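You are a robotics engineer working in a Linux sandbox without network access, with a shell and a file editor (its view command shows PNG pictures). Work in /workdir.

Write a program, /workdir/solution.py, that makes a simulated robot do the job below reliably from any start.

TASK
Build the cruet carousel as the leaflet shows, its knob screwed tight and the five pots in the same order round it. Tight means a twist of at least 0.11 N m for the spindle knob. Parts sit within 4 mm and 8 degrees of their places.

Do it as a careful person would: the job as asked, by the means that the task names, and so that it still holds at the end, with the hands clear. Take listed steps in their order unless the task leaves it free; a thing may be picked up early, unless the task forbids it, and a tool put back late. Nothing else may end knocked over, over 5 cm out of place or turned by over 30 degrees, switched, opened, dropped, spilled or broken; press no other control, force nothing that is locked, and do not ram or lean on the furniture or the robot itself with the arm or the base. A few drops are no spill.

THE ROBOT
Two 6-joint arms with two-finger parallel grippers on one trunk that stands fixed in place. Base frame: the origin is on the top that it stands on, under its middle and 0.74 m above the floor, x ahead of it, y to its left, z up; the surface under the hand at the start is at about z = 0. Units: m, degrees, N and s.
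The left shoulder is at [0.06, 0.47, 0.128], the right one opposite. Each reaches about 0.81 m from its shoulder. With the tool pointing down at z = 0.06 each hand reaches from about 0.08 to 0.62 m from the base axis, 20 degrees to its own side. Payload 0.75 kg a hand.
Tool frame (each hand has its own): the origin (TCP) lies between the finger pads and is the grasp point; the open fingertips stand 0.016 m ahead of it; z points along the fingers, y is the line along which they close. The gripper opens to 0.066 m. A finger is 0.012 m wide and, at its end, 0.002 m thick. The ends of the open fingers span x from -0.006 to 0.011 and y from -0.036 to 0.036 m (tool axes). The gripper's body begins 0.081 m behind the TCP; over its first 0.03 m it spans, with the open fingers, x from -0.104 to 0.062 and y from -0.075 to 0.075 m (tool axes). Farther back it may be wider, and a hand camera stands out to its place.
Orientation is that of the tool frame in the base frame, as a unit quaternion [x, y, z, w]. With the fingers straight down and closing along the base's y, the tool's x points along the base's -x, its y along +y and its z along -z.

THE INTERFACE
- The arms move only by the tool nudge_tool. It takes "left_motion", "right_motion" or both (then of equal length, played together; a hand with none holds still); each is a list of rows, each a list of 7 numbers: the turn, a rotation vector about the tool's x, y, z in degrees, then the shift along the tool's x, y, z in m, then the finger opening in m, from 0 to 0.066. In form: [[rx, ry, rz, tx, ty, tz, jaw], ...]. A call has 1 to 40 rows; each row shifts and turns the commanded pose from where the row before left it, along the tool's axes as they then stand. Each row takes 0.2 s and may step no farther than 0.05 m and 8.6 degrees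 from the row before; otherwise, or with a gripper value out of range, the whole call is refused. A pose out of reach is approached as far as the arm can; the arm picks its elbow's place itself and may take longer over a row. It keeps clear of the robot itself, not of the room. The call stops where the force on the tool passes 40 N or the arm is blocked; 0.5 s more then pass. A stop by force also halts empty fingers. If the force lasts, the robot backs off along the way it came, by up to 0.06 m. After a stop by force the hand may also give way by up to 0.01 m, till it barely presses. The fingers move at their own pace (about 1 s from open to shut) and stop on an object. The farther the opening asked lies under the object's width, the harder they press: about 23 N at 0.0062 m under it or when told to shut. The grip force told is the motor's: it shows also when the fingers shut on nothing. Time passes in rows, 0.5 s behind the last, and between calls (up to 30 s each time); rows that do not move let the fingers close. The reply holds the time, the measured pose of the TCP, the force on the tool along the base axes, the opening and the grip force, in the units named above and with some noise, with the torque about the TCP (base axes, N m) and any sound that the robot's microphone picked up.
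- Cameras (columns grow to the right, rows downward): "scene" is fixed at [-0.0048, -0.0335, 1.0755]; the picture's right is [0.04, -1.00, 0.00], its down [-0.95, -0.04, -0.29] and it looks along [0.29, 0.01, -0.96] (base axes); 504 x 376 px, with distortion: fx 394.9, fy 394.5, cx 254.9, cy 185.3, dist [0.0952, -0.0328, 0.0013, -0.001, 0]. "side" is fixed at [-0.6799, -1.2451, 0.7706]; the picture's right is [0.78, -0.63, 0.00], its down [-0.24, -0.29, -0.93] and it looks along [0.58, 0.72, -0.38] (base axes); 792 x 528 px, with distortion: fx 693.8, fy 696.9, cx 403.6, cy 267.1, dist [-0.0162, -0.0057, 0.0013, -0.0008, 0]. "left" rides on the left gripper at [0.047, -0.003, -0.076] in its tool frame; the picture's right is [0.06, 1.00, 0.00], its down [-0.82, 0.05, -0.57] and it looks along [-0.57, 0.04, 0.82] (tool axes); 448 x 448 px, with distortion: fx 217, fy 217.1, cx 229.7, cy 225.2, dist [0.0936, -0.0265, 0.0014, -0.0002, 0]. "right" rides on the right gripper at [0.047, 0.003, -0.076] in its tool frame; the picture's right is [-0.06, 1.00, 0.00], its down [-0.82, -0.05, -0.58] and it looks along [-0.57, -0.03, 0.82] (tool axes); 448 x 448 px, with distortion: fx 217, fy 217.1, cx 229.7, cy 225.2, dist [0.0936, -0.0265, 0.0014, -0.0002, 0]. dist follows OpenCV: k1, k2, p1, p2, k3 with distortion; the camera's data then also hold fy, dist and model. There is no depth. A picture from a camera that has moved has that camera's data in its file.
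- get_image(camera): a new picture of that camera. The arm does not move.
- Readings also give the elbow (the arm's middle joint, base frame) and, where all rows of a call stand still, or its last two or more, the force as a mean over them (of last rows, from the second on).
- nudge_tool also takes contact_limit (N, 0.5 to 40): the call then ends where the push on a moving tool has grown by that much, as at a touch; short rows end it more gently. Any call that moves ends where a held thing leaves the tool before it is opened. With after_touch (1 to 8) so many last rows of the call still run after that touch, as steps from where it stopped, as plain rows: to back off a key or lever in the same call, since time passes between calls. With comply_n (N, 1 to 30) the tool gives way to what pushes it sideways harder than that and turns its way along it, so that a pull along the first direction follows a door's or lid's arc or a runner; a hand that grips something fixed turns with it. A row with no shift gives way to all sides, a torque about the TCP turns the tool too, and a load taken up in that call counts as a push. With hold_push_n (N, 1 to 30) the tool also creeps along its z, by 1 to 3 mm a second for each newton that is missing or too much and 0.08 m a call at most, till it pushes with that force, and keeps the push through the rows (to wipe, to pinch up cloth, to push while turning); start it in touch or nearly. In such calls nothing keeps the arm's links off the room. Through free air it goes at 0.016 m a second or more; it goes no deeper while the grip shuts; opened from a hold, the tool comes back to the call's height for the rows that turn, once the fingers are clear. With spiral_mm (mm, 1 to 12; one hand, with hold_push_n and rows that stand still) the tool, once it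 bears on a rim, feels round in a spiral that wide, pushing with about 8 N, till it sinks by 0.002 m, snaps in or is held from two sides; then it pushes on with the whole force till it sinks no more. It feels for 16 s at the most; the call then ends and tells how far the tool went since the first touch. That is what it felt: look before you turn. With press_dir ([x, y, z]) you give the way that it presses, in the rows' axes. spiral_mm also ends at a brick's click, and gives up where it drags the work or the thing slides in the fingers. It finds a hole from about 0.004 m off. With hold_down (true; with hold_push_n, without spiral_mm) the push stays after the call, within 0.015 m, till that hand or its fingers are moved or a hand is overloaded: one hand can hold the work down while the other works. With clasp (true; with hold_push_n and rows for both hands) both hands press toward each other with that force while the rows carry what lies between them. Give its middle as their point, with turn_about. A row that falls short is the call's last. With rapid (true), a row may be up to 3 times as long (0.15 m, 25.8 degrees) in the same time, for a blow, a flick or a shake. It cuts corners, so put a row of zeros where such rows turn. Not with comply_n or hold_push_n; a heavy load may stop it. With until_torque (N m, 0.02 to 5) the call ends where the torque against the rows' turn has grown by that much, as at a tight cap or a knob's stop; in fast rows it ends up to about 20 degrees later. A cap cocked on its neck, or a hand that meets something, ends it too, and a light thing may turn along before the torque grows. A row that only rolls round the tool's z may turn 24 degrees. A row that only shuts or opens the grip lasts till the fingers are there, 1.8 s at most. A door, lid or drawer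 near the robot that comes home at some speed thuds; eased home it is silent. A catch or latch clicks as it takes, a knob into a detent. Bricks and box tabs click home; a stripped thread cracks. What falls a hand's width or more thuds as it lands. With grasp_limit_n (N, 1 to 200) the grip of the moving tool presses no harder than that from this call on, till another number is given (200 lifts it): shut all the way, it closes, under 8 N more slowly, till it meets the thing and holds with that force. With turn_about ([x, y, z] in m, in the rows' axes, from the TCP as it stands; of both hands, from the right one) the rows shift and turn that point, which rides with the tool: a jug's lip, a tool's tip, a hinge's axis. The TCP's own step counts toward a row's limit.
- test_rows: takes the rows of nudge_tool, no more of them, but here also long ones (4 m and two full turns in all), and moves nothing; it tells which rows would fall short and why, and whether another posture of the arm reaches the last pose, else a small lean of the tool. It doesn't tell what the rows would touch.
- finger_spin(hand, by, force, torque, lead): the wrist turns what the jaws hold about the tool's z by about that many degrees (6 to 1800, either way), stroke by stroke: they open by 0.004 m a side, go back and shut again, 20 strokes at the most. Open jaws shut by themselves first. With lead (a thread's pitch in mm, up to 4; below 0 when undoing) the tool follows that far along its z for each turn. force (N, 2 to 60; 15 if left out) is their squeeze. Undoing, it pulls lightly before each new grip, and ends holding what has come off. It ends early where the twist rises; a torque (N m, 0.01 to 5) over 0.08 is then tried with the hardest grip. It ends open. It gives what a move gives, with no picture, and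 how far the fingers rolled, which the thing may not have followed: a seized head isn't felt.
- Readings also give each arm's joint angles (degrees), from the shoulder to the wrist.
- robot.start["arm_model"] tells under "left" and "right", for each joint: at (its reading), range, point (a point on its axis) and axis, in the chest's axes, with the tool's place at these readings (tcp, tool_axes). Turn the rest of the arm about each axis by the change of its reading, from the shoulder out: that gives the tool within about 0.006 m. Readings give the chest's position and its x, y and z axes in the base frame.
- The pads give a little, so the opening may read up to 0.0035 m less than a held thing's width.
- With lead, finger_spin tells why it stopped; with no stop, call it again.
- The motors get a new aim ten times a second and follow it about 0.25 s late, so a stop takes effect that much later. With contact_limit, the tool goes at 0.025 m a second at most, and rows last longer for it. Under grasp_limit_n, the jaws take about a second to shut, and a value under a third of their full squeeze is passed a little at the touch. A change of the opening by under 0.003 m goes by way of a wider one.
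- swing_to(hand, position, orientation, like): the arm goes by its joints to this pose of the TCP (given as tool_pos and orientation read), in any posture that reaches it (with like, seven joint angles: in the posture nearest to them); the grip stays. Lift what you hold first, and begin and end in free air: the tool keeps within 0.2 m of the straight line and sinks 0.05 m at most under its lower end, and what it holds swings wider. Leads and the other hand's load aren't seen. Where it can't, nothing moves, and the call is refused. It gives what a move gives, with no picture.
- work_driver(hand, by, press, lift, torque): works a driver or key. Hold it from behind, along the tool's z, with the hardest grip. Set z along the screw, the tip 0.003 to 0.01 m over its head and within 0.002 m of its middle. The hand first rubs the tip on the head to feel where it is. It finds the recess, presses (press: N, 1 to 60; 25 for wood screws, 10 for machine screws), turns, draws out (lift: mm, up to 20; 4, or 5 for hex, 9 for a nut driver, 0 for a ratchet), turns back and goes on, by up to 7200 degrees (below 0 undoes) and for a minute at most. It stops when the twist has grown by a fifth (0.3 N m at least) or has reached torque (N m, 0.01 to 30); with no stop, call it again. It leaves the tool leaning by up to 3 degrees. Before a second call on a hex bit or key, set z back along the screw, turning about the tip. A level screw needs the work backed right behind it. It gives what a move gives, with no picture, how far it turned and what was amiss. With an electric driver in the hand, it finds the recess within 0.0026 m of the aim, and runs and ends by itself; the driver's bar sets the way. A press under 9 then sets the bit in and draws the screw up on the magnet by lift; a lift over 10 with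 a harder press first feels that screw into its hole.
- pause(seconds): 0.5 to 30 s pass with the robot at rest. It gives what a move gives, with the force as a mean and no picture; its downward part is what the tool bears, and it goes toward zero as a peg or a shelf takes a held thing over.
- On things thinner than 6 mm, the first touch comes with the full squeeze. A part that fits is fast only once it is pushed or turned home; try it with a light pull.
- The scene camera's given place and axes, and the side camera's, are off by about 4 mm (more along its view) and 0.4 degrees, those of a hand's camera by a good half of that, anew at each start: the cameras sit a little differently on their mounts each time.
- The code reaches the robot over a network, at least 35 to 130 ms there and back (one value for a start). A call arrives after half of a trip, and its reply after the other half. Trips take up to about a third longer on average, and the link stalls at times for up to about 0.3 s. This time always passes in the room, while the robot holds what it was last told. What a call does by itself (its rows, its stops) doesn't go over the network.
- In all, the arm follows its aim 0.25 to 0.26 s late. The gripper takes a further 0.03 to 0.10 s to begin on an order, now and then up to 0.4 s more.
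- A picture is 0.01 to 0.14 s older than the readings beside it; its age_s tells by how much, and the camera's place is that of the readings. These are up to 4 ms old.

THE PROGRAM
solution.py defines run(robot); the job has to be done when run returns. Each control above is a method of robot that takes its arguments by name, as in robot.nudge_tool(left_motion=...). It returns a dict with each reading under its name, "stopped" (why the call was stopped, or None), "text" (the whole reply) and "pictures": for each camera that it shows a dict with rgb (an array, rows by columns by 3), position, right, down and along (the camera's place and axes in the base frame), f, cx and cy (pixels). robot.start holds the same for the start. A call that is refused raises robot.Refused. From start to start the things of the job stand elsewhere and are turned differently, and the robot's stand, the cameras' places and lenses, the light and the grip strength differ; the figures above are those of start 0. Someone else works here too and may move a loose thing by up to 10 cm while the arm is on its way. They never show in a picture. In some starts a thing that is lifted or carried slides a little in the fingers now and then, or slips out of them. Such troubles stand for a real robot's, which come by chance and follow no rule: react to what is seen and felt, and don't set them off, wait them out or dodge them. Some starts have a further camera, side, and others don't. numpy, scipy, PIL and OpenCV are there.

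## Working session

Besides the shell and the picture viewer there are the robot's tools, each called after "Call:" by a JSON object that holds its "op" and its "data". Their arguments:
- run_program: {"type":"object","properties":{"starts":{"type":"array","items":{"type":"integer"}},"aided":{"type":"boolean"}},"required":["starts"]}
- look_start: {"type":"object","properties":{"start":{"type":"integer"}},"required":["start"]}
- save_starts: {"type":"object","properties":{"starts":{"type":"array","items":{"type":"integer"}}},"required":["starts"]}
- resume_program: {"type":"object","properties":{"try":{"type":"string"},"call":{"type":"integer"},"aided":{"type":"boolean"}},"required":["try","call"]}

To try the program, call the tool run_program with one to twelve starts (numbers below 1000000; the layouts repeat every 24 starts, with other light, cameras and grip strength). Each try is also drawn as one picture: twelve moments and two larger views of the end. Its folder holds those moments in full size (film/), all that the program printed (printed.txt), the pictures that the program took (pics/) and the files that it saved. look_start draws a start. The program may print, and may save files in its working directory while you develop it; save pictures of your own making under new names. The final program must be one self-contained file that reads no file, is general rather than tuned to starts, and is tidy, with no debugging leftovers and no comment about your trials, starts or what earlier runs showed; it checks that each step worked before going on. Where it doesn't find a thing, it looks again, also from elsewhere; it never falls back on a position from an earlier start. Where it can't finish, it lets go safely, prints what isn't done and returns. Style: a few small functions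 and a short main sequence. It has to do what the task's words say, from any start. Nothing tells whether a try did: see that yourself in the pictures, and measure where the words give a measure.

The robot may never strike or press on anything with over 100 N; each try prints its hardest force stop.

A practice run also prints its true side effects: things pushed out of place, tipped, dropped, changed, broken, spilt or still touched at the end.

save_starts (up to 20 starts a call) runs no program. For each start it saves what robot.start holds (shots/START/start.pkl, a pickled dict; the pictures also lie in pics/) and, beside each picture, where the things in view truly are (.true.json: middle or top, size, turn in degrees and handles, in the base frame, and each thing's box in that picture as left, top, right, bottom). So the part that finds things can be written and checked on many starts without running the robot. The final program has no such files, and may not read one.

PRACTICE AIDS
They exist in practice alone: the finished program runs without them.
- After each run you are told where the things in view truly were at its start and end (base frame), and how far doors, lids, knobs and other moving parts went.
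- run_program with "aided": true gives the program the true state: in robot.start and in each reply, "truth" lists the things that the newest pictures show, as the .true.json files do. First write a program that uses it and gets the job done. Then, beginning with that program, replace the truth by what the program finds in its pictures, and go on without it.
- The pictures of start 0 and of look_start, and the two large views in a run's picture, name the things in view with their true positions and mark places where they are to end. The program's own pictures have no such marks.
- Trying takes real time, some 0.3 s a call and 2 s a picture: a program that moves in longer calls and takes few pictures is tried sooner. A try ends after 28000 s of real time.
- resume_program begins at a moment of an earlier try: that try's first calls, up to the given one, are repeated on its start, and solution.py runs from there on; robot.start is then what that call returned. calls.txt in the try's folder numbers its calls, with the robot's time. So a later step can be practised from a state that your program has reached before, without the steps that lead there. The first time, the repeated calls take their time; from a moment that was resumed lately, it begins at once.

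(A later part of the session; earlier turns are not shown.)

```bash
cd /workdir; cat src/a_geom.py src/b_parts.py src/c_arm.py
```

```text
"""Builds the cruet carousel: six rollers, the platter, the knob, five pots and the lid.

Poses are 4 x 4 matrices in the base frame, lengths are in m unless a table says mm.
Every part is round; its own z is its axis.
"""
from copy import copy
from dataclasses import dataclass, replace
from functools import cached_property
from itertools import product

import cv2
import numpy as np
from scipy.ndimage import gaussian_filter1d, map_coordinates
from scipy.optimize import least_squares
from scipy.spatial.transform import Rotation

MM, DEG = 1e-3, np.pi / 180
X, Y, Z = range(3)
UP = np.array([0.0, 0.0, 1.0])
inv, norm = np.linalg.inv, np.linalg.norm


class Failed(Exception):
    """A step did not work; the text tells why."""


class Stuck(Failed):
    """Trying again would not help."""


# ---------------------------------------------------------------- geometry

def shift(x=0.0, y=0.0, z=0.0):
    x, y, z = np.broadcast_arrays(x, y, z)
    pose = np.tile(np.eye(4), x.shape + (1, 1))
    pose[..., :3, 3] = np.stack([x, y, z], -1)
    return pose


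def rot(axis, angle):
    pose = np.tile(np.eye(4), np.shape(angle) + (1, 1))
    i, j = (axis + 1) % 3, (axis + 2) % 3
    pose[..., i, i] = pose[..., j, j] = np.cos(angle)
    pose[..., j, i], pose[..., i, j] = np.sin(angle), -np.sin(angle)
    return pose


def moved(pose, change):
    """The pose turned about its own origin by change[:3] and shifted by change[3:]."""
    change = np.asarray(change, float)
    out = np.array(np.broadcast_to(pose, np.broadcast_shapes(pose.shape, change.shape[:-1] + (4, 4))))
    out[..., :3, :3] = Rotation.from_rotvec(change[..., :3]).as_matrix() @ pose[..., :3, :3]
    out[..., :3, 3] += change[..., 3:]
    return out


def difference(a, b):
    """The change that moves pose b to pose a."""
    turn = Rotation.from_matrix(a[..., :3, :3] @ b[..., :3, :3].swapaxes(-1, -2)).as_rotvec()
    return np.concatenate([turn, a[..., :3, 3] - b[..., :3, 3]], -1)


def turn_between(a, b):
    """The least rotation vector that takes direction a to direction b."""
    axis = np.cross(a, b)
    sine = norm(axis, axis=-1, keepdims=True)
    return axis / np.maximum(sine, 1e-9) * np.arctan2(sine, np.sum(a * b, -1, keepdims=True))


def apply(pose, points):
    return points @ pose[..., :3, :3].swapaxes(-1, -2) + pose[..., None, :3, 3]


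def around(count):
    return np.arange(count) * 2 * np.pi / count


def heading(pose, axis=X):
    return np.arctan2(pose[1, axis], pose[0, axis])


def level(pose, height):
    return shift(*pose[:2, 3], height) @ rot(Z, heading(pose))


def apart(a, b):
    """Level distance between two poses."""
    return norm(a[..., :2, 3] - b[..., :2, 3], axis=-1)


# ---------------------------------------------------------------- the arms' kinematics

SHOULDER = {'left': (0.06, 0.47, 0.128), 'right': (0.06, -0.47, 0.128)}
READING_SIGN = {'left': np.array([-1, 1, 1, -1, 1, -1]), 'right': np.ones(6)}
RISE, CRANK, FOREARM, HAND = 0.3, 0.06, 0.3, 0.2
UPPER_ARM, STRAIGHT = np.hypot(RISE, CRANK), np.arctan2(CRANK, RISE)
JOINT_MIN = np.array([-165, -95, 30, -150, 15, -165]) * DEG
JOINT_MAX = np.array([165, 65, 168, 150, 120, 165]) * DEG
DOWN = rot(Y, np.pi)


def links(shoulder, q):
    """The frames of the upper arm, the forearm and the tool."""
    q = np.moveaxis(q, -1, 0)
    upper = shift(*shoulder) @ rot(Z, q[0]) @ rot(Y, q[1])
    fore = upper @ shift(CRANK, 0, RISE) @ rot(Y, q[2])
    tool = fore @ shift(z=FOREARM) @ rot(Z, q[3]) @ rot(Y, q[4]) @ rot(Z, q[5]) @ shift(z=HAND)
    return upper, fore, tool


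def tool_at(shoulder, q):
    return links(shoulder, q)[2]


def joints_for(shoulder, tool, stretch=False):
    """Joint angles for tool poses, NaN where out of reach; with stretch, as far as the arm goes."""
    wrist = tool[..., :3, 3] - HAND * tool[..., :3, Z] - shoulder
    cosine = (np.sum(wrist ** 2, -1) - UPPER_ARM ** 2 - FOREARM ** 2) / (2 * UPPER_ARM * FOREARM)
    bend = np.arccos(np.clip(cosine, -1, np.cos(JOINT_MIN[2] - STRAIGHT + 1e-3) if stretch else 1))
    waist = np.arctan2(wrist[..., Y], wrist[..., X])
    pitch = (np.arctan2(norm(wrist[..., :2], axis=-1), wrist[..., Z])
             - np.arctan2(FOREARM * np.sin(bend), UPPER_ARM + FOREARM * np.cos(bend)))
    m = rot(Y, -pitch - bend) @ rot(Z, -waist) @ tool
    q = np.stack([waist, pitch - STRAIGHT, bend + STRAIGHT, np.arctan2(m[..., 1, 2], m[..., 0, 2]),
                  np.arccos(np.clip(m[..., 2, 2], -1, 1)), np.arctan2(m[..., 2, 1], -m[..., 2, 0])], -1)
    return np.where(in_range(q)[..., None], q, np.nan)


def in_range(q):
    return np.all((q >= JOINT_MIN) & (q <= JOINT_MAX), -1)


def levers(q):
    """How far the arm reaches out beyond each joint: a measure of the weight that the joint bears."""
    q = np.moveaxis(q, -1, 0)
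    hand = HAND * (np.sin(q[1] + q[2]) * np.cos(q[4]) + np.cos(q[1] + q[2]) * np.sin(q[4]) * np.cos(q[3]))
    fore = FOREARM * np.sin(q[1] + q[2]) + 0.4 * hand
    sideways = HAND * np.sin(q[1] + q[2]) * np.sin(q[4]) * np.sin(q[3])
    return np.stack([0 * hand, UPPER_ARM * np.sin(q[1] + STRAIGHT) + 0.6 * fore, fore, -sideways, hand, 0 * hand], -1)


# ---------------------------------------------------------------- the things (sizes in mm)

def drum(radius, low, high, x=0, y=0):
    """A solid: its pose and its half length, half width, corner radius and half height."""
    return shift(x * MM, y * MM, (low + high) / 2 * MM), np.array([0, 0, radius, (high - low) / 2]) * MM


def block(length, width, low, high, x=0, y=0):
    return (shift(x * MM, y * MM, (low + high) / 2 * MM),
            np.array([length / 2, width / 2, 0, (high - low) / 2]) * MM)


def corners(solid):
    """Points that span the solid."""
    pose, (length, width, radius, half) = solid
    x, y = np.cos(around(16) + 0.1), np.sin(around(16) + 0.1)
    rim = np.c_[radius * x + length * np.sign(x), radius * y + width * np.sign(y), 0 * x]
    return apply(pose, np.vstack([rim - half * UP, rim + half * UP]))


def placed(pose, solids):
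    return [(pose @ own, size) for own, size in solids]


FORK_RADIUS, AXLE_HEIGHT, RING_RADIUS, PLATTER_HEIGHT, STUD_HEIGHT, LID_HEIGHT = 74.35, 31.7, 75.0, 43.7, 97.4, 39.0
CRADLES = [(x, y + side) for x in (-45, -115) for y in (-80, 0, 80) for side in (-10, 10)]
TRAY = [block(330, 280, -20, 5), block(330, 6, 0, 12, 0, 137), block(330, 6, 0, 12, 0, -137),
        block(6, 280, 0, 12, 162, 0), block(6, 280, 0, 12, -162, 0)]
CRUET = [drum(23, 0, 60), drum(18, 60, 68), drum(14, 68, 86), drum(25, 77, 86)]
SHAKER = [drum(23, 0, 53), drum(20, 53, 64)]
SOLIDS = {
    'base': [drum(100, -20, 17.6), drum(6, 0, 102)] + [
        solid for angle in around(6) for solid in placed(rot(Z, angle), [block(25.5, 14.6, 0, 39.2, FORK_RADIUS)])],
    'roller': [drum(12, -5.5, 5.5), drum(2.5, -15, 15)],
    'platter': [drum(110, 0, 12), drum(16, 0, 46)],
    'knob': [drum(11, 0, 14), drum(15, 14, 28)],
    'vinegar': CRUET, 'soy': CRUET, 'pepper': SHAKER, 'salt': SHAKER,
    'chilli': [drum(23, 0, 46)],
    'lid': [drum(23.5, 0, 12), drum(7.5, 12, 28)],
    'roller tray': TRAY + [block(14.6, 5.4, 0, 26, x, y) for x, y in CRADLES],
    'platter tray': TRAY,
    'leaflet': placed(rot(Y, 28 * DEG), [block(200, 420, -30, 310, 100)]),
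}
POLE = drum(50, 0, 40, -5), drum(36, 0, 130, -5), *placed(shift(-0.01, 0, 0.12) @ rot(Y, -19 * DEG), [drum(24, 0, 700)])
MOUNTS = [solid for x, y, _ in SHOULDER.values()
          for solid in placed(shift(x, y), [drum(104, -20, 22), drum(68, 0, 165), block(140, 130, 0, 80, -130)])]
GUARDED = [drum(41, 0, 135, -5)] + [drum(104, 0, 190, x / MM, y / MM) for x, y, _ in SHOULDER.values()]     # the arms stop short of it
POTS = ('vinegar', 'soy', 'salt', 'pepper', 'chilli')      # clockwise from above, as in the leaflet
WEIGHT = {'platter': 1.5, **dict.fromkeys(POTS, 0.6)}       # roughly, against one another
WHEEL_TURNS = (90, 80, 100, 70, 110, 60, 120, 50, 130)
LEANS = (0, 10, -10, 20, -20, 30, -30, 40, -40, 50, -50, 90, -90)

# Where a part is gripped: height on its axis, width there, how far ahead of the TCP that point lies,
# the opening before the grip, and the angles between the fingers and the part's axis.
GRIPS = {
    'roller': (0, 24, 8, 38, WHEEL_TURNS),
    'platter': (32, 32, 2, 60, (0, 10, 20, 30)),
    'knob': (21, 30, 5, 50, LEANS),
    'vinegar': (43, 46, 2, 66, LEANS), 'soy': (43, 46, 2, 66, LEANS),
    'salt': (40, 46, 2, 66, LEANS), 'pepper': (40, 46, 2, 66, LEANS),
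    'chilli': (34, 46, 5, 66, LEANS),
    'lid': (23, 15, 9, 40, LEANS[:7]),
}
# A part that has fallen on its head is gripped like this, and set down at the tilt from which it falls on by itself.
RIGHTING_GRIPS = {
    'knob': (7, 21.5, 5, 42, (140, -140, 150, -150, 130, -130, 160, -160)),
    'lid': (6.5, 47, 4, 66, (90, -90, 100, -100, 80, -80, 110, -110)),
}
RIGHTING_TILT = {'knob': 108, 'lid': 55}


@dataclass(eq=False)
class Thing:
    kind: str
    pose: np.ndarray
    seat: 'Seat' = None
    sightings: int = 1
    troubles: int = 0

    @property
    def fitted(self):
        return self.seat is not None

    @property
    def middle(self):
        return self.solids[0][0][:3, 3]

    @property
    def solids(self):
        return placed(self.pose, SOLIDS[self.kind])


@dataclass(eq=False)
class Grip:
    """The tool's pose in the part's frame, the part's width there and the opening to come with."""
    pose: np.ndarray
    width: float
    opening: float
    cost: float
    drops: tuple = (0,)     # how many mm above its seat the part may be let go


def grips_of(kind):
    grips = []
    for height, width, depth, opening, angles in [table[kind] for table in (GRIPS, RIGHTING_GRIPS) if kind in table]:
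        pads = shift(-3 * MM, 0, -depth * MM)
        grips += [Grip(shift(z=height * MM) @ rot(Y, -angle * DEG) @ DOWN @ pads, width * MM, opening * MM,
                       abs(abs(angle) - angles[0]) / 20) for angle in angles]
    if kind == 'roller':    # in a tight place: by the wheel's faces, the fingertips just above the axle
        grips.append(Grip(rot(X, np.pi / 2) @ shift(-5.5 * MM, 0, -19 * MM), 11 * MM, 22 * MM, 2.0, (0, 6)))
    return grips


def surface_points(solids):
    """Points on the rims and the underside of round solids."""
    points = []
    for pose, (_, _, radius, half) in solids:
        for r, z in product(np.arange(radius, 0, -0.015), np.linspace(-half, half, 2 + int(half / 0.015))):
            angles = around(max(8, int(r * 2 * np.pi / 0.012)))
            points.append(apply(pose, np.stack([r * np.cos(angles), r * np.sin(angles), z + 0 * angles], 1)))
    return np.vstack(points)


# The robot as balls (x, y, z, radius): a finger from its inner face, the hand in the tool's frame, the links.
FINGER = np.array([(x, r, z, r) for z, r, xs in [
    (14.5, 1.5, (3, 6, 9)), (11, 2, (2, 5.5, 9)), (6.5, 3, (0, 4, 8.5)), (0, 4.5, (-2, 3, 8)), (-9, 6, (-5, 1, 7.5)),
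    (-20, 8, (-9, -1, 7)), (-32, 10, (-13, -1, 11)), (-44, 11, (-17, -1, 15)), (-57, 11, (-21, -1, 18))]
    for x in xs]) * MM
BODY = np.array([(x, y, -84, 17) for x in (-14, 14) for y in range(-60, 61, 15)]
                + [(38, 0, -82, 13), (52, 0, -82, 13)]
                + [(x, y, -112, 25) for x in (-45, -68, -92) for y in (-13, 13)]
                + [(-10, 0, z, 42) for z in (-130, -165, -200)]) * MM
UPPER_BALLS = np.array([(0, 0, z, 40) for z in (170, 210, 250, 295)] + [(60, 0, 300, 45)]) * MM
FORE_BALLS = np.array([(0, 0, z, 42) for z in range(50, 300, 45)]) * MM


def robot_balls(shoulder, q, opening, load=np.zeros((0, 3))):
    """Centres and radii of the balls that cover the arm; load holds points in the tool's frame."""
    finger = FINGER + (0, opening / 2, 0, 0)
    hand = np.vstack([finger, finger * (1, -1, 1, 1), BODY, np.c_[load, np.zeros(len(load))]])
    groups = UPPER_BALLS, FORE_BALLS, hand
    centres = [apply(frame, balls[:, :3]) for frame, balls in zip(links(shoulder, q), groups)]
    return np.concatenate(centres, -2), np.vstack(groups)[:, 3]


def distance(solid, points):
    """How far the points lie outside the solid (below 0: inside)."""
    pose, (length, width, radius, height) = solid
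    x, y, z = np.moveaxis(np.abs((points - pose[:3, 3]) @ pose[:3, :3]) - (length, width, height), -1, 0)
    flat = np.hypot(np.maximum(x, 0), np.maximum(y, 0)) + np.minimum(np.maximum(x, y), 0) - radius
    return np.hypot(np.maximum(flat, 0), np.maximum(z, 0)) + np.minimum(np.maximum(flat, z), 0)


def clearance(centres, radii, solids, enough=0.025):
    """The least gap between the solids and each set of balls, up to the given gap."""
    order = np.resize(np.arange(len(radii)), (-(-len(radii) // 9), 9))       # boxes of nine balls are tested first
    centres, radii = centres[:, order], radii[order]
    low, high = (centres - radii[..., None]).min(2) - enough, (centres + radii[..., None]).max(2) + enough
    lowest, highest, gap = low.min((0, 1)), high.max((0, 1)), np.full(low.shape[:2], enough)
    for pose, size in solids:
        extent = np.abs(pose[:3, :3]) @ (size[0] + size[2], size[1] + size[2], size[3])
        least, most = pose[:3, 3] - extent, pose[:3, 3] + extent
        if np.all(lowest < most) and np.all(highest > least):
            i, j = np.nonzero(np.all((low < most) & (high > least), 2))
            if len(i):
                gap[i, j] = np.minimum(gap[i, j], (distance((pose, size), centres[i, j]) - radii[j]).min(1))
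    return gap.min(1)


# ---------------------------------------------------------------- moving an arm

# A soft joint comes to rest beside its aim by a + b * lever + way * (c + d * |lever|) + e * lever degrees, where way
# is the sign of its last motion and e stands for the load. These are first guesses; each move refines them.
LAG = np.array([[0, 0, -0.17, 0, 0], [0.45, 2.5, -0.42, -1.7, 0], [0.15, 0, -0.55, 0, 0],
                [0, 0, -0.18, 0, 0], [0.15, 0, -0.25, 0, 0], [0, 0, -0.25, 0, 0]]) * DEG
LAG_DOUBT = np.array([[0.05, 0, 0.08, 0, 0], [0.3, 1.2, 0.2, 0.8, 1.5], [0.3, 1.0, 0.2, 0.5, 1.5],
                      [0.1, 0.5, 0.1, 0, 1.5], [0.15, 1.0, 0.1, 0, 1.5], [0.1, 0, 0.1, 0, 0]]) * DEG
LAG_SCATTER = np.array([0.07, 0.2, 0.3, 0.15, 0.25, 0.2]) * DEG
# What the readings may be off by: six joint angles, the sag of shoulder and elbow, the camera's mount, the shoulder's place.
ERROR_DOUBT = np.r_[np.array([2.5] * 6 + [1.0] * 2 + [0.3] * 3) * DEG, np.array([2, 2, 2, 12, 9, 1.5]) * MM]
WIDE = 0.066
PARKED = np.array([0, -22, 75, 0, 105, 0]) * DEG


def lag_terms(q, way):
    lever = levers(q)
    return np.stack([np.ones_like(lever), lever, way, way * np.abs(lever), lever], -1)


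def true_joints(q, errors):
    return q + errors[:6] + levers(q) * np.r_[0, errors[6:8], 0, 0, 0]


class Arm:
    """One arm, with what is known of its readings' errors and of its joints' friction."""

    def __init__(self, robot, side):
        self.robot, self.side = robot, side
        self.errors, self.sightings = np.zeros(len(ERROR_DOUBT)), []
        self.lag, self.lag_doubt = LAG.copy(), LAG_DOUBT[:, None] ** 2 * np.eye(5)
        self.way, self.jaw = np.zeros(6), WIDE
        self.carry(None)
        self.take(robot.start)
        self.lose_aim()
        self.mount = inv(tool_at(SHOULDER[side], self.read)) @ camera_pose(robot.start['pictures'][side])

    def take(self, reply):
        """Notes the readings; the rounded joint angles are refined by the tool's position."""
        q = np.array(reply[self.side + '_joint angles'])[[0, 1, 3, 4, 5, 6]] * READING_SIGN[self.side] * DEG
        places = tool_at(SHOULDER[self.side], q + np.vstack([np.zeros(6), 1e-5 * np.eye(6)]))[:, :3, 3]
        slope = (places[1:] - places[0]).T / 1e-5
        miss = reply[self.side + '_tool_pos'] - places[0]
        self.read = q + slope.T @ np.linalg.solve(slope @ slope.T + 0.01 * np.eye(3), miss)
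        self.width, self.reply = reply[self.side + '_grip_width'], reply

    @property
    def shoulder(self):
        return SHOULDER[self.side] + self.errors[14:]

    @property
    def q(self):
        return true_joints(self.read, self.errors)

    @property
    def tool(self):
        return tool_at(self.shoulder, self.q)

    @property
    def load(self):
        """Points on the held part, in the tool's frame."""
        return apply(self.in_hand, surface_points(SOLIDS[self.held.kind])) if self.held else np.zeros((0, 3))

    def lose_aim(self):
        """After a stop the commanded pose is only roughly known."""
        self.aim, self.aim_known = self.read.copy(), False
        self.way, self.turned_at = np.zeros(6), self.read.copy()

    def expected_lag(self, q):
        return np.sum(self.lag * lag_terms(q, self.way), 1)

    def restore_aim(self):
        """In free air: commands the present pose anew, so that rows start from a known pose."""
        if not self.aim_known:
            self.lose_aim()
            self.aim = self.read - self.expected_lag(self.read)
            pose = tool_at(SHOULDER[self.side], self.aim)
            try:
                self.take(self.robot.swing_to(hand=self.side, position=pose[:3, 3].tolist(),
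                                              orientation=Rotation.from_matrix(pose[:3, :3]).as_quat().tolist()))
                self.aim_known = True
            except self.robot.Refused:      # too near the robot itself; the next move will try again
                self.lose_aim()

    def nudge(self, rows, **options):
        self.take(self.robot.nudge_tool(**{self.side + '_motion': np.asarray(rows).tolist()}, **options))
        return self.reply

    def aims_along(self, path):
        """The joint aims that carry the soft joints along the path. A joint that hardly moves keeps its present lag."""
        aims, farthest = [], self.read
        surplus = self.read - self.aim - self.expected_lag(self.read)
        for q in 2 * path - self.errors[:6] - true_joints(path - self.errors[:6], self.errors):
            turns = ((q - farthest) * self.way <= 0) & (np.abs(q - farthest) > LAG_SCATTER / 2)
            self.way = np.where(turns, np.sign(q - farthest), self.way)
            self.turned_at = np.where(turns, farthest, self.turned_at)
            farthest = np.where((q - farthest) * self.way > 0, q, farthest)
            surplus = np.where(turns, 0, surplus)
            aims.append(q - self.expected_lag(q) - surplus * np.exp(-np.abs(q - self.read) / (0.6 * DEG)))
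        return aims

    def rows_through(self, aims):
        poses = [tool_at(self.shoulder, self.aim)]
        for a, b in zip([self.aim] + aims, aims):
            change = difference(tool_at(self.shoulder, b), poses[-1])
            count = int(max(norm(change[:3]) / (8.2 * DEG), norm(change[3:]) / 0.047)) + 1
            poses += list(tool_at(self.shoulder, np.linspace(a, b, count + 1)[1:]))
        steps = inv(poses[:-1]) @ poses[1:]
        return np.c_[Rotation.from_matrix(steps[:, :3, :3]).as_rotvec(degrees=True), steps[:, :3, 3],
                     np.full(len(steps), self.jaw)]

    def relax(self):
        """Puts the aim in the middle of the joints' friction, so that the tool stays where it is when the wrist shakes it."""
        self.lose_aim()
        self.restore_aim()

    def follow(self, path, touching=False, **options):
        """Moves through the joint angles of the path, one row for each."""
        aims = self.aims_along(np.reshape(path, (-1, 6)))
        rows = self.rows_through(aims)
        for first in range(0, len(rows), 40):
            reply = self.nudge(rows[first:first + 40], **options)
            if reply['stopped'] or 'out of reach' in reply['text']:
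                self.lose_aim()
                raise Failed(f"the {self.side} arm was stopped: {reply['stopped'] or 'out of reach'}")
        self.aim = aims[-1]
        if self.aim_known and not touching:
            self.learn_lag()

    def learn_lag(self):
        """One Kalman step for the lag of each joint that has run some way."""
        terms, misses = lag_terms(self.read, self.way), self.read - self.aim - self.expected_lag(self.read)
        for j in np.flatnonzero((self.read - self.turned_at) * self.way > 0.7 * DEG):
            doubt = self.lag_doubt[j] + np.diag(LAG_DOUBT[j] ** 2) / 200
            gain = doubt @ terms[j] / (terms[j] @ doubt @ terms[j] + LAG_SCATTER[j] ** 2)
            self.lag[j] += gain * misses[j]
            self.lag_doubt[j] = doubt - np.outer(gain, terms[j] @ doubt)

    def carry(self, thing, in_hand=None):
        """Notes a new load, or none; its share of the lag is learnt afresh."""
        self.held, self.in_hand = thing, in_hand
        self.lag[:, 4] = self.lag_doubt[:, 4] = self.lag_doubt[:, :, 4] = 0
        if thing:
            self.lag_doubt[:, 4, 4] = (LAG_DOUBT[:, 4] * WEIGHT.get(thing.kind, 0)) ** 2

    def set_jaw(self, opening):
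        self.jaw = opening
        self.nudge([[0] * 6 + [opening]])

    def roll(self, angle, step, **options):
        """Turns the wrist alone, in rows of at most the given step."""
        count = int(abs(angle) / step) + 1
        reply = self.nudge([[0, 0, angle / count / DEG, 0, 0, 0, self.jaw]] * count, **options)
        self.aim[5] += angle
        if reply['stopped']:
            self.lose_aim()
        return reply

    def press(self, force, **options):
        """Lets the tool creep straight down till it pushes with the force."""
        self.nudge([[0] * 6 + [self.jaw]] * 2, hold_push_n=force, press_dir=(-self.tool[Z, :3]).tolist(), **options)
        self.lose_aim()

    def line(self, goal, step=0.012):
        """Joint angles along the straight way from here to the goal pose, ending gently."""
        change = difference(goal, self.tool)
        count = int(max(norm(change[3:]), 0.1 * norm(change[:3])) / step) + 2
        share = 1 - np.linspace(1, 0, count + 1)[1:, None] ** 1.5
        path = joints_for(self.shoulder, moved(self.tool, share * change), stretch=True)
        if np.isnan(path).any():
            raise Failed(f'the {self.side} arm does not reach')
        return path

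    def trim(self, goal, within):
        """Takes out what is left of the level offset from the goal, by the waist and the wrist alone."""
        light = np.eye(6)[[0, 3, 4]]
        for _ in range(3):
            miss = (goal - self.tool)[:2, 3]
            if norm(miss) < within:
                break
            slope = (tool_at(self.shoulder, self.q + 1e-5 * light) - self.tool)[:, :2, 3].T / 1e-5
            self.follow(self.q + 0.8 * np.linalg.pinv(slope) @ miss @ light, touching=True)
```

```bash
cd /workdir; cat src/d_plan.py
```

```text
# ---------------------------------------------------------------- planning

TALLEST = 0.105         # no loose thing stands higher
JOINT_PACE = np.array([0.5, 0.5, 0.35, 0.2, 0.25, 0.12])       # rough tool travel for a radian of each joint


@dataclass(eq=False)
class Seat:
    """A place for a part, in the frame of the thing that holds it (None: the table)."""
    holder: Thing
    local: np.ndarray
    cost: float = 0.0

    @property
    def pose(self):
        return self.holder.pose @ self.local if self.holder else self.local


@dataclass(eq=False)
class Choice:
    """One way to take a part to a seat; pick is the tool's pose at the part."""
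    thing: Thing
    arm: Arm
    grip: Grip
    pick: np.ndarray
    seat: Seat
    cost: float


class World:
    """The arms and the things, as last seen."""

    def __init__(self, robot):
        self.robot, self.things, self.missed = robot, [], None
        self.troubled = set()                       # the kinds of which a part may have fallen over
        self.arms = [Arm(robot, side) for side in SHOULDER]
        self.corner = np.array([0.71, 0.555])       # of the table, far left; till it is seen, the nearest it can be
        self.chance = np.random.default_rng(0)
        self.screwed, self.tight = 0.0, False       # how far the knob has been turned, and whether that is enough

    @property
    def clock(self):
        return max(arm.reply['t'] for arm in self.arms)

    @property
    def stand(self):
        """The robot's fixed parts, which lie off their places by as much as the scene camera errs."""
        return placed(shift(*np.mean([arm.errors[14:16] for arm in self.arms], 0) * (0.7, 0.95)), list(POLE) + MOUNTS)

    def all(self, *kinds):
        return [thing for thing in self.things if thing.kind in kinds]

    def one(self, kind):
        if not self.all(kind):
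            raise Failed(f'the {kind} was not found')
        return self.all(kind)[0]

    def loose(self, *kinds):
        return [thing for thing in self.all(*kinds) if not thing.fitted and all(thing is not arm.held for arm in self.arms)]

    def fitted(self, kind):
        return next((thing for thing in self.all(kind) if thing.fitted), None)

    @property
    def holders(self):
        """The base and the loose platter, or the platter alone once it covers the base."""
        return [self.fitted('platter')] if self.fitted('platter') else [self.one('base'), self.one('platter')]

    def wanted(self, kind):
        """How many parts of that kind are still to be fitted."""
        return (6 if kind == 'roller' else 1) - sum(thing.fitted for thing in self.all(kind))

    def missing(self, kinds):
        return [kind for kind in kinds if len(self.loose(kind)) < self.wanted(kind)]

    def record(self, seen):
        """Notes a sighting, as a new thing or as one known near there."""
        for thing in self.loose(seen.kind):
            if norm(thing.middle - seen.middle) < 0.018:
                thing.pose, thing.sightings = seen.pose, thing.sightings + 1
                return thing
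        self.things.insert(0, seen)
        return seen

    def move(self, holder, pose):
        """Gives the thing a new pose; what is fitted to it goes along."""
        change, holder.pose = pose @ inv(holder.pose), pose
        for thing in self.things:
            if thing.fitted and thing.seat.holder is holder:
                self.move(thing, change @ thing.pose)

    def slide(self, holder, pose):
        """As move, but what the thing is fitted to is shifted along."""
        if holder.fitted:
            self.move(holder.seat.holder, shift(*(pose - holder.pose)[:2, 3]) @ holder.seat.holder.pose)
        self.move(holder, pose)

    def nearest_arm(self, place):
        return min(self.arms, key=lambda arm: norm(arm.shoulder - place))

    def other(self, arm):
        return self.arms[arm is self.arms[0]]

    def solids(self, *but):
        """What stands in the way. Walls rise behind the table's far and left edges."""
        held = [arm.held for arm in self.arms]
        far, left = self.corner / MM + 110
        room = [block(4000, 4000, -100, 0), block(200, 4000, 0, 2000, far), block(4000, 200, 0, 2000, 0, left)]
        return room + self.stand + [solid for thing in self.things
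                                    if thing not in but and thing not in held for solid in thing.solids]

    def gaps(self, arm, q, opening, load=np.zeros((0, 3)), but=()):
        """The arm's clearance in each posture; far below 0 for those out of reach."""
        gap, good = np.full(len(q), -1.0), in_range(q)
        if good.any():
            gap[good] = clearance(*robot_balls(arm.shoulder, q[good], opening, load), self.solids(*but))
        return gap


def strain(q):
    """A cost for postures near the end of a joint's range."""
    slack = np.minimum(q - JOINT_MIN, JOINT_MAX - q) / DEG
    return np.nan_to_num(np.sum(np.clip(1 - slack / 20, 0, 1) ** 2, -1) * 2, nan=np.inf)


def travel_between(a, b):
    return norm((a - b) * JOINT_PACE, axis=-1)


def legs_through(arm, waypoints):
    """Dense joint angles through the waypoints. A held part keeps its axis as level as it is at the ends."""
    legs = [np.linspace(a, b, int(travel_between(a, b) / 0.008) + 2) for a, b in zip(waypoints, waypoints[1:])]
    if arm.held and arm.held.kind != 'roller':
        for i, leg in enumerate(legs):
            tools = tool_at(arm.shoulder, leg)
            axes = (tools @ arm.in_hand)[:, :3, Z]
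            if min(axes[0, Z], axes[-1, Z]) > 0.95:
                wanted = np.linspace(axes[0], axes[-1], len(leg))
                wrists = moved(tools @ shift(z=-HAND), np.c_[turn_between(axes, wanted), np.zeros((len(leg), 3))])
                legs[i] = joints_for(arm.shoulder, wrists @ shift(z=HAND))
    return legs


def is_clear(world, arm, legs, margin):
    """Whether the way keeps the margin and passes over all that may stand unseen; both may shrink toward its ends."""
    path = np.vstack(legs)
    steps = travel_between(path[1:], path[:-1])
    if not np.all(steps < 0.04):
        return False
    centres, radii = robot_balls(arm.shoulder, path, max(arm.width, arm.jaw), arm.load)
    tools, lowest = tool_at(arm.shoulder, path), (centres[..., Z] - radii).min(1)
    if np.any(lowest < np.minimum(np.minimum(*(lowest[i] + apart(tools, tools[i]) - 0.025 for i in (0, -1))), TALLEST)):
        return False
    gap = clearance(centres, radii, world.solids())
    run = np.r_[0, np.cumsum(steps)]
    needed = np.minimum(min(gap[0], 0.01) + 0.15 * run, min(gap[-1], 0.01) + 0.15 * (run[-1] - run)) - 1.5 * MM
    return np.all(gap >= np.minimum(needed, margin))


def ways_between(world, arm, start, goal):
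    """Waypoints to try: none, then ever higher ones over both ends, then random detours."""
    def raised(q, height, outward):
        step = height * np.r_[outward * np.cos(q[0]), outward * np.sin(q[0]), 1]
        return joints_for(arm.shoulder, shift(*step) @ tool_at(arm.shoulder, q), stretch=True)

    heights, chance = (0, 0.03, 0.06, 0.1, 0.15, 0.22), world.chance
    for pair, outward in product(sorted(product(heights, heights), key=sum), (0, 0.8)):
        yield [raised(q, height, outward) for q, height in zip((start, goal), pair) if height]
    for _ in range(120):
        a, b = (raised(q, chance.uniform(0.02, 0.18), chance.uniform(-0.6, 1.1)) for q in (start, goal))
        via = a + (b - a) * chance.uniform(0.2, 0.8) + chance.normal(size=6) * (15, 12, 15, 0, 0, 0) * DEG
        via[4] += np.sum((a + b)[[1, 2, 4]]) / 2 - np.sum(via[[1, 2, 4]])
        if arm.held and in_range(via):
            pose = tool_at(arm.shoulder, via)
            axes = (tool_at(arm.shoulder, np.array([via, b])) @ arm.in_hand)[:, :3, Z]
            via = joints_for(arm.shoulder, moved(pose, np.r_[turn_between(*axes) * (axes[1, Z] > 0.95), 0, 0, 0]), True)
        yield [a, via, b]


def route(world, arm, start, goal):
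    """The legs of a free way from one posture to another."""
    for margin in (0.02, 0.01) if in_range(goal) else ():
        for way in ways_between(world, arm, start, goal):
            if all(map(in_range, way)):
                legs = legs_through(arm, [start] + way + [goal])
                if is_clear(world, arm, legs, margin):
                    return legs
    raise Failed(f'no free way for the {arm.side} arm')


def paced(shoulder, leg, stride):
    """Picks from a dense leg one posture for each row, so that the tool starts and stops gently."""
    tools = tool_at(shoulder, leg)
    change = difference(tools[1:], tools[:-1])
    run = np.r_[0, np.cumsum(np.maximum(norm(change[:, 3:], axis=1), norm(change[:, :3], axis=1) * stride / (7.5 * DEG)))]
    count = int(np.ceil(run[-1] / stride)) + 1
    strides = np.minimum(1, 0.5 * np.minimum(np.arange(count) + 1, count - np.arange(count)))
    stops = np.cumsum(strides) / strides.sum() * run[-1]
    return np.stack([np.interp(stops, run, angles) for angles in leg.T], 1)


def travel(world, arm, goal, lead_in=np.zeros((0, 6))):
    """Takes the arm to the goal posture by a free way, after the given first rows."""
    try:
        legs = route(world, arm, lead_in[-1] if len(lead_in) else arm.q, goal)
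    except Failed:      # from a tight place the hand first draws straight back, or lifts its load
        lead_in = arm.line(shift(z=0.06) @ arm.tool if arm.held else arm.tool @ shift(z=-0.05))
        legs = route(world, arm, lead_in[-1], goal)
    if not len(lead_in):
        arm.restore_aim()
    stride = 0.03 if arm.held and arm.held.kind != 'roller' else 0.042
    arm.follow(np.vstack([lead_in] + [paced(arm.shoulder, leg, stride) for leg in legs]))


def park(world, arm):
    if travel_between(arm.q, PARKED) > 0.1:
        travel(world, arm, PARKED)


def viewpoint(world, arm, target, range_, near, slant):
    """The free posture nearest to the given one from which the hand's camera sees the target, if asked at a slant."""
    target = np.asarray(target, float)
    bearing = np.arctan2(*(target - arm.shoulder)[[Y, X]])
    lean, roll, far = map(np.array, zip(*product(np.arange(-30, 61, 10), np.arange(-150, 151, 15), (1, 1.15, 1.4))))
    sight = arm.mount[:3, 3] + range_ * far[:, None] * (-np.sin(8 * DEG), 0, np.cos(8 * DEG))
    tools = shift(*target) @ rot(Z, bearing) @ rot(Y, -lean * DEG) @ DOWN @ rot(Z, roll * DEG) @ shift(*-sight.T)
    q = joints_for(arm.shoulder, tools)
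    steepness = np.arccos(np.clip(-np.sum(tools[:, Z, :3] * (-np.sin(8 * DEG), 0, np.cos(8 * DEG)), 1), -1, 1))
    cost = np.abs(lean) / 60 if slant is None else np.abs(steepness - slant) / (6 * DEG)
    cost += travel_between(q, near) * 10 + strain(q) + 3 * (far - 1)
    cost += 80 * np.clip(TALLEST + 0.015 - tools[:, Z, 3], 0, None)
    best = np.argsort(cost)[:120]
    best = best[world.gaps(arm, q[best], WIDE) > 0.02]
    if not len(best):
        raise Failed(f'the {arm.side} arm has no view of the place')
    return q[best[0]]


# ---------------------------------------------------------------- choosing a grip

HOVER = {'roller': 0.023, 'platter': 0.068, 'knob': 0.011, 'lid': 0.016}
BACK_OFF = 0.055
AWKWARD = 12            # a cost above which other ways are tried


def hover_height(kind):
    return HOVER.get(kind, 0.018)


def turned_poses(kind, pose):
    """All poses in which the round part looks the same."""
    poses = pose @ rot(Z, around(48 if kind == 'roller' else 24))
    return np.vstack([poses, poses @ DOWN]) if kind == 'roller' else poses


def stand_costs(world, arm, thing, grip, tools, opening, but):
    """What it costs to have the tool at these poses, to lift it from there and to back off from there."""
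    cost, good = np.full(len(tools), np.inf), np.flatnonzero(tools[:, Z, Z] < -0.5)
    q = joints_for(arm.shoulder, tools[good])
    above = joints_for(arm.shoulder, shift(z=hover_height(thing.kind)) @ tools[good])
    good, q, above = (a[in_range(q) & in_range(above)] for a in (good, q, above))
    if not len(good):
        return cost
    gap = np.minimum(world.gaps(arm, q, opening, but=but), world.gaps(arm, above, grip.width, but=but))
    for back in (0.3, 0.6, 1):
        behind = joints_for(arm.shoulder, tools[good] @ shift(z=-back * BACK_OFF), stretch=True)
        gap = np.minimum(gap, world.gaps(arm, behind, opening, but=but))
    lean = np.arccos(np.clip(-tools[good, Z, Z], -1, 1))
    tight = np.where(gap > 0.5 * MM, 12 * np.exp(-gap / (2 * MM)) + np.exp(-gap / (8 * MM)), np.inf)
    intrusion = -clearance(*robot_balls(SHOULDER[arm.side], q - arm.errors[:6], opening), GUARDED, enough=0.0)
    cost[good] = tight + 600 * intrusion + strain(q) + strain(above) + (lean / (25 * DEG)) ** 2 + 0.2 * np.abs(q[:, 5])
    return cost


def best_put(world, arm, thing, grip, seats, near=None):
    """The cheapest way to hold the gripped thing in one of the seats, or just above: cost, seat and the tool's pose."""
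    ends = np.array([turned_poses(thing.kind, seat.pose) for seat in seats])
    tools = ends.reshape(-1, 4, 4) @ grip.pose
    outward = (ends - world.one('base').pose)[..., :2, 3].reshape(-1, 2)
    camera_outside = np.sum(tools[:, :2, X] * outward, 1).clip(-0.07, 0.07) / 0.07
    cost = np.repeat([seat.cost for seat in seats], ends.shape[1]) + camera_outside
    if near is not None:
        cost += np.minimum(norm(difference(tools, near)[:, :3], axis=1) / (5 * DEG), 4)
    but, best = [thing] + [world.one('base')] * (thing.kind == 'platter'), (np.inf, seats[0], tools[0])
    for drop in grip.drops:
        if best[0] > cost.min() + 3 + drop:
            raised = shift(z=drop * MM) @ tools
            total = cost + drop + stand_costs(world, arm, thing, grip, raised, grip.width + 0.008, but)
            i = np.argmin(total)
            best = min(best, (total[i], seats[i // ends.shape[1]], raised[i]), key=lambda entry: entry[0])
    return best


def choices(world, thing, seats, arms=None):
    """Ways to take the thing to one of the seats, the best first."""
    found, poses = [], turned_poses(thing.kind, thing.pose)
    for arm, grip in product(arms or world.arms, grips_of(thing.kind)):
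        picks = poses @ grip.pose
        costs = stand_costs(world, arm, thing, grip, picks, grip.opening, [thing])
        if np.isfinite(costs).any():
            costs += thing.troubles * world.chance.uniform(0, 1.5, len(costs))
            cost, seat, _ = best_put(world, arm, thing, grip, seats)
            if np.isfinite(cost):
                found.append(Choice(thing, arm, grip, picks[np.argmin(costs)], seat, grip.cost + costs.min() + cost))
    return sorted(found, key=lambda choice: choice.cost)


def tilted(kind, degrees, turns):
    """Poses in which the tilted part just touches the floor, with its middle over the origin."""
    (r, z), sine, cosine = SHAPES[kind].profile.T, np.sin(degrees * DEG), np.cos(degrees * DEG)
    return rot(Z, turns) @ shift(-(z.min() + z.max()) / 2 * sine, 0, np.max(r * sine - z * cosine)) @ rot(Y, degrees * DEG)


def free_spots(world, thing, count=4):
    """Seats on the bare table, near its middle and well away from everything else."""
    hub = world.one('base').pose[:3, 3]
    spots = np.array([(x, y, 0.012) for x in np.arange(0.07, 0.52, 0.02) for y in np.arange(-0.2, 0.46, 0.02)])
    room = np.min([distance(solid, spots) for solid in world.solids(thing)[1:]], 0)
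    cost = 20 * np.abs(spots[:, Y]) + 8 * spots[:, X] + 100 * np.clip(0.075 - room, 0, None)
    cost[(room < 0.035) | (norm(spots - hub, axis=1) < 0.145)] = np.inf
    seats = []
    while len(seats) < count and np.isfinite(cost).any():
        spot = spots[np.argmin(cost)]
        seats.append(Seat(None, shift(*spot[:2]), cost.min() / 2))
        cost[norm(spots - spot, axis=1) < 0.06] = np.inf
    if thing.kind == 'roller':
        poses = tilted('roller', 90, around(6) / 2)
    elif thing.pose[Z, Z] < -0.4 and thing.kind in RIGHTING_TILT:
        poses = tilted(thing.kind, RIGHTING_TILT[thing.kind], around(8))
    else:
        poses = [np.eye(4)] + list(tilted(thing.kind, 90, around(6))) * int(thing.pose[Z, Z] < 0.4)
    return [Seat(None, seat.local @ pose, seat.cost) for seat in seats for pose in poses]


def by_relay(world, thing, seats):
    """First legs of ways that set the thing down on the table and grip it anew, to fit it or else to stand it up.

    Each costs as much as both legs.
    """
    start, found = thing.pose, []
    for spot in free_spots(world, thing, 4 if start[Z, Z] > 0.9 else 2):
        for first in choices(world, thing, [spot])[:1]:
            thing.pose, upright = spot.pose, Seat(None, shift(*spot.pose[:2, 3]), 20)
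            for second in choices(world, thing, seats if thing.kind == 'roller' or spot.pose[Z, Z] > 0.9 else [upright])[:1]:
                first.cost += second.cost
                found.append(first)
            thing.pose = start
    return sorted(found, key=lambda choice: choice.cost)


def ways_for(world, thing, seats):
    """Ways to the seats, the best first: straight there or, if that is awkward, by way of the table."""
    found = choices(world, thing, seats)
    if not found or found[0].cost - found[0].seat.cost > AWKWARD:
        found = sorted(found + by_relay(world, thing, seats), key=lambda choice: choice.cost)
    return found


def next_move(world, thing, seats):
    """The move that brings the thing nearer to its seat; it may be that of a loose neighbour which is in the way."""
    found = ways_for(world, thing, seats)
    if not found or found[0].cost - found[0].seat.cost > AWKWARD:
        everything = world.things
        loose = [other for other in world.all(*GRIPS) if not other.fitted and other is not thing]
        world.things = [other for other in everything if other not in loose]
        freed = ways_for(world, thing, seats)
        world.things = everything
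        if freed and (not found or freed[0].cost < found[0].cost - 6):
            arm, stands = freed[0].arm, freed[0].pick @ shift(z=-BACK_OFF * np.linspace(0, 1, 4))
            balls = robot_balls(arm.shoulder, joints_for(arm.shoulder, stands, stretch=True), freed[0].grip.opening)
            gap, other = min(((clearance(*balls, other.solids).min(), other) for other in loose), key=lambda pair: pair[0])
            if gap < 4 * MM:
                found = choices(world, other, free_spots(world, other))[:1] + found
    if not found:
        raise Failed(f'no grip on the {thing.kind} is free')
    return found[0]


def fork_seats(base):
    seat = shift(FORK_RADIUS * MM, 0, AXLE_HEIGHT * MM) @ rot(Y, np.pi / 2)
    return [Seat(base, rot(Z, angle) @ seat) for angle in around(6)]


def ring_seats(platter):
    """The five rings, clockwise from above."""
    return [Seat(platter, rot(Z, -angle) @ shift(RING_RADIUS * MM, 0, 6 * MM)) for angle in around(5)]
```

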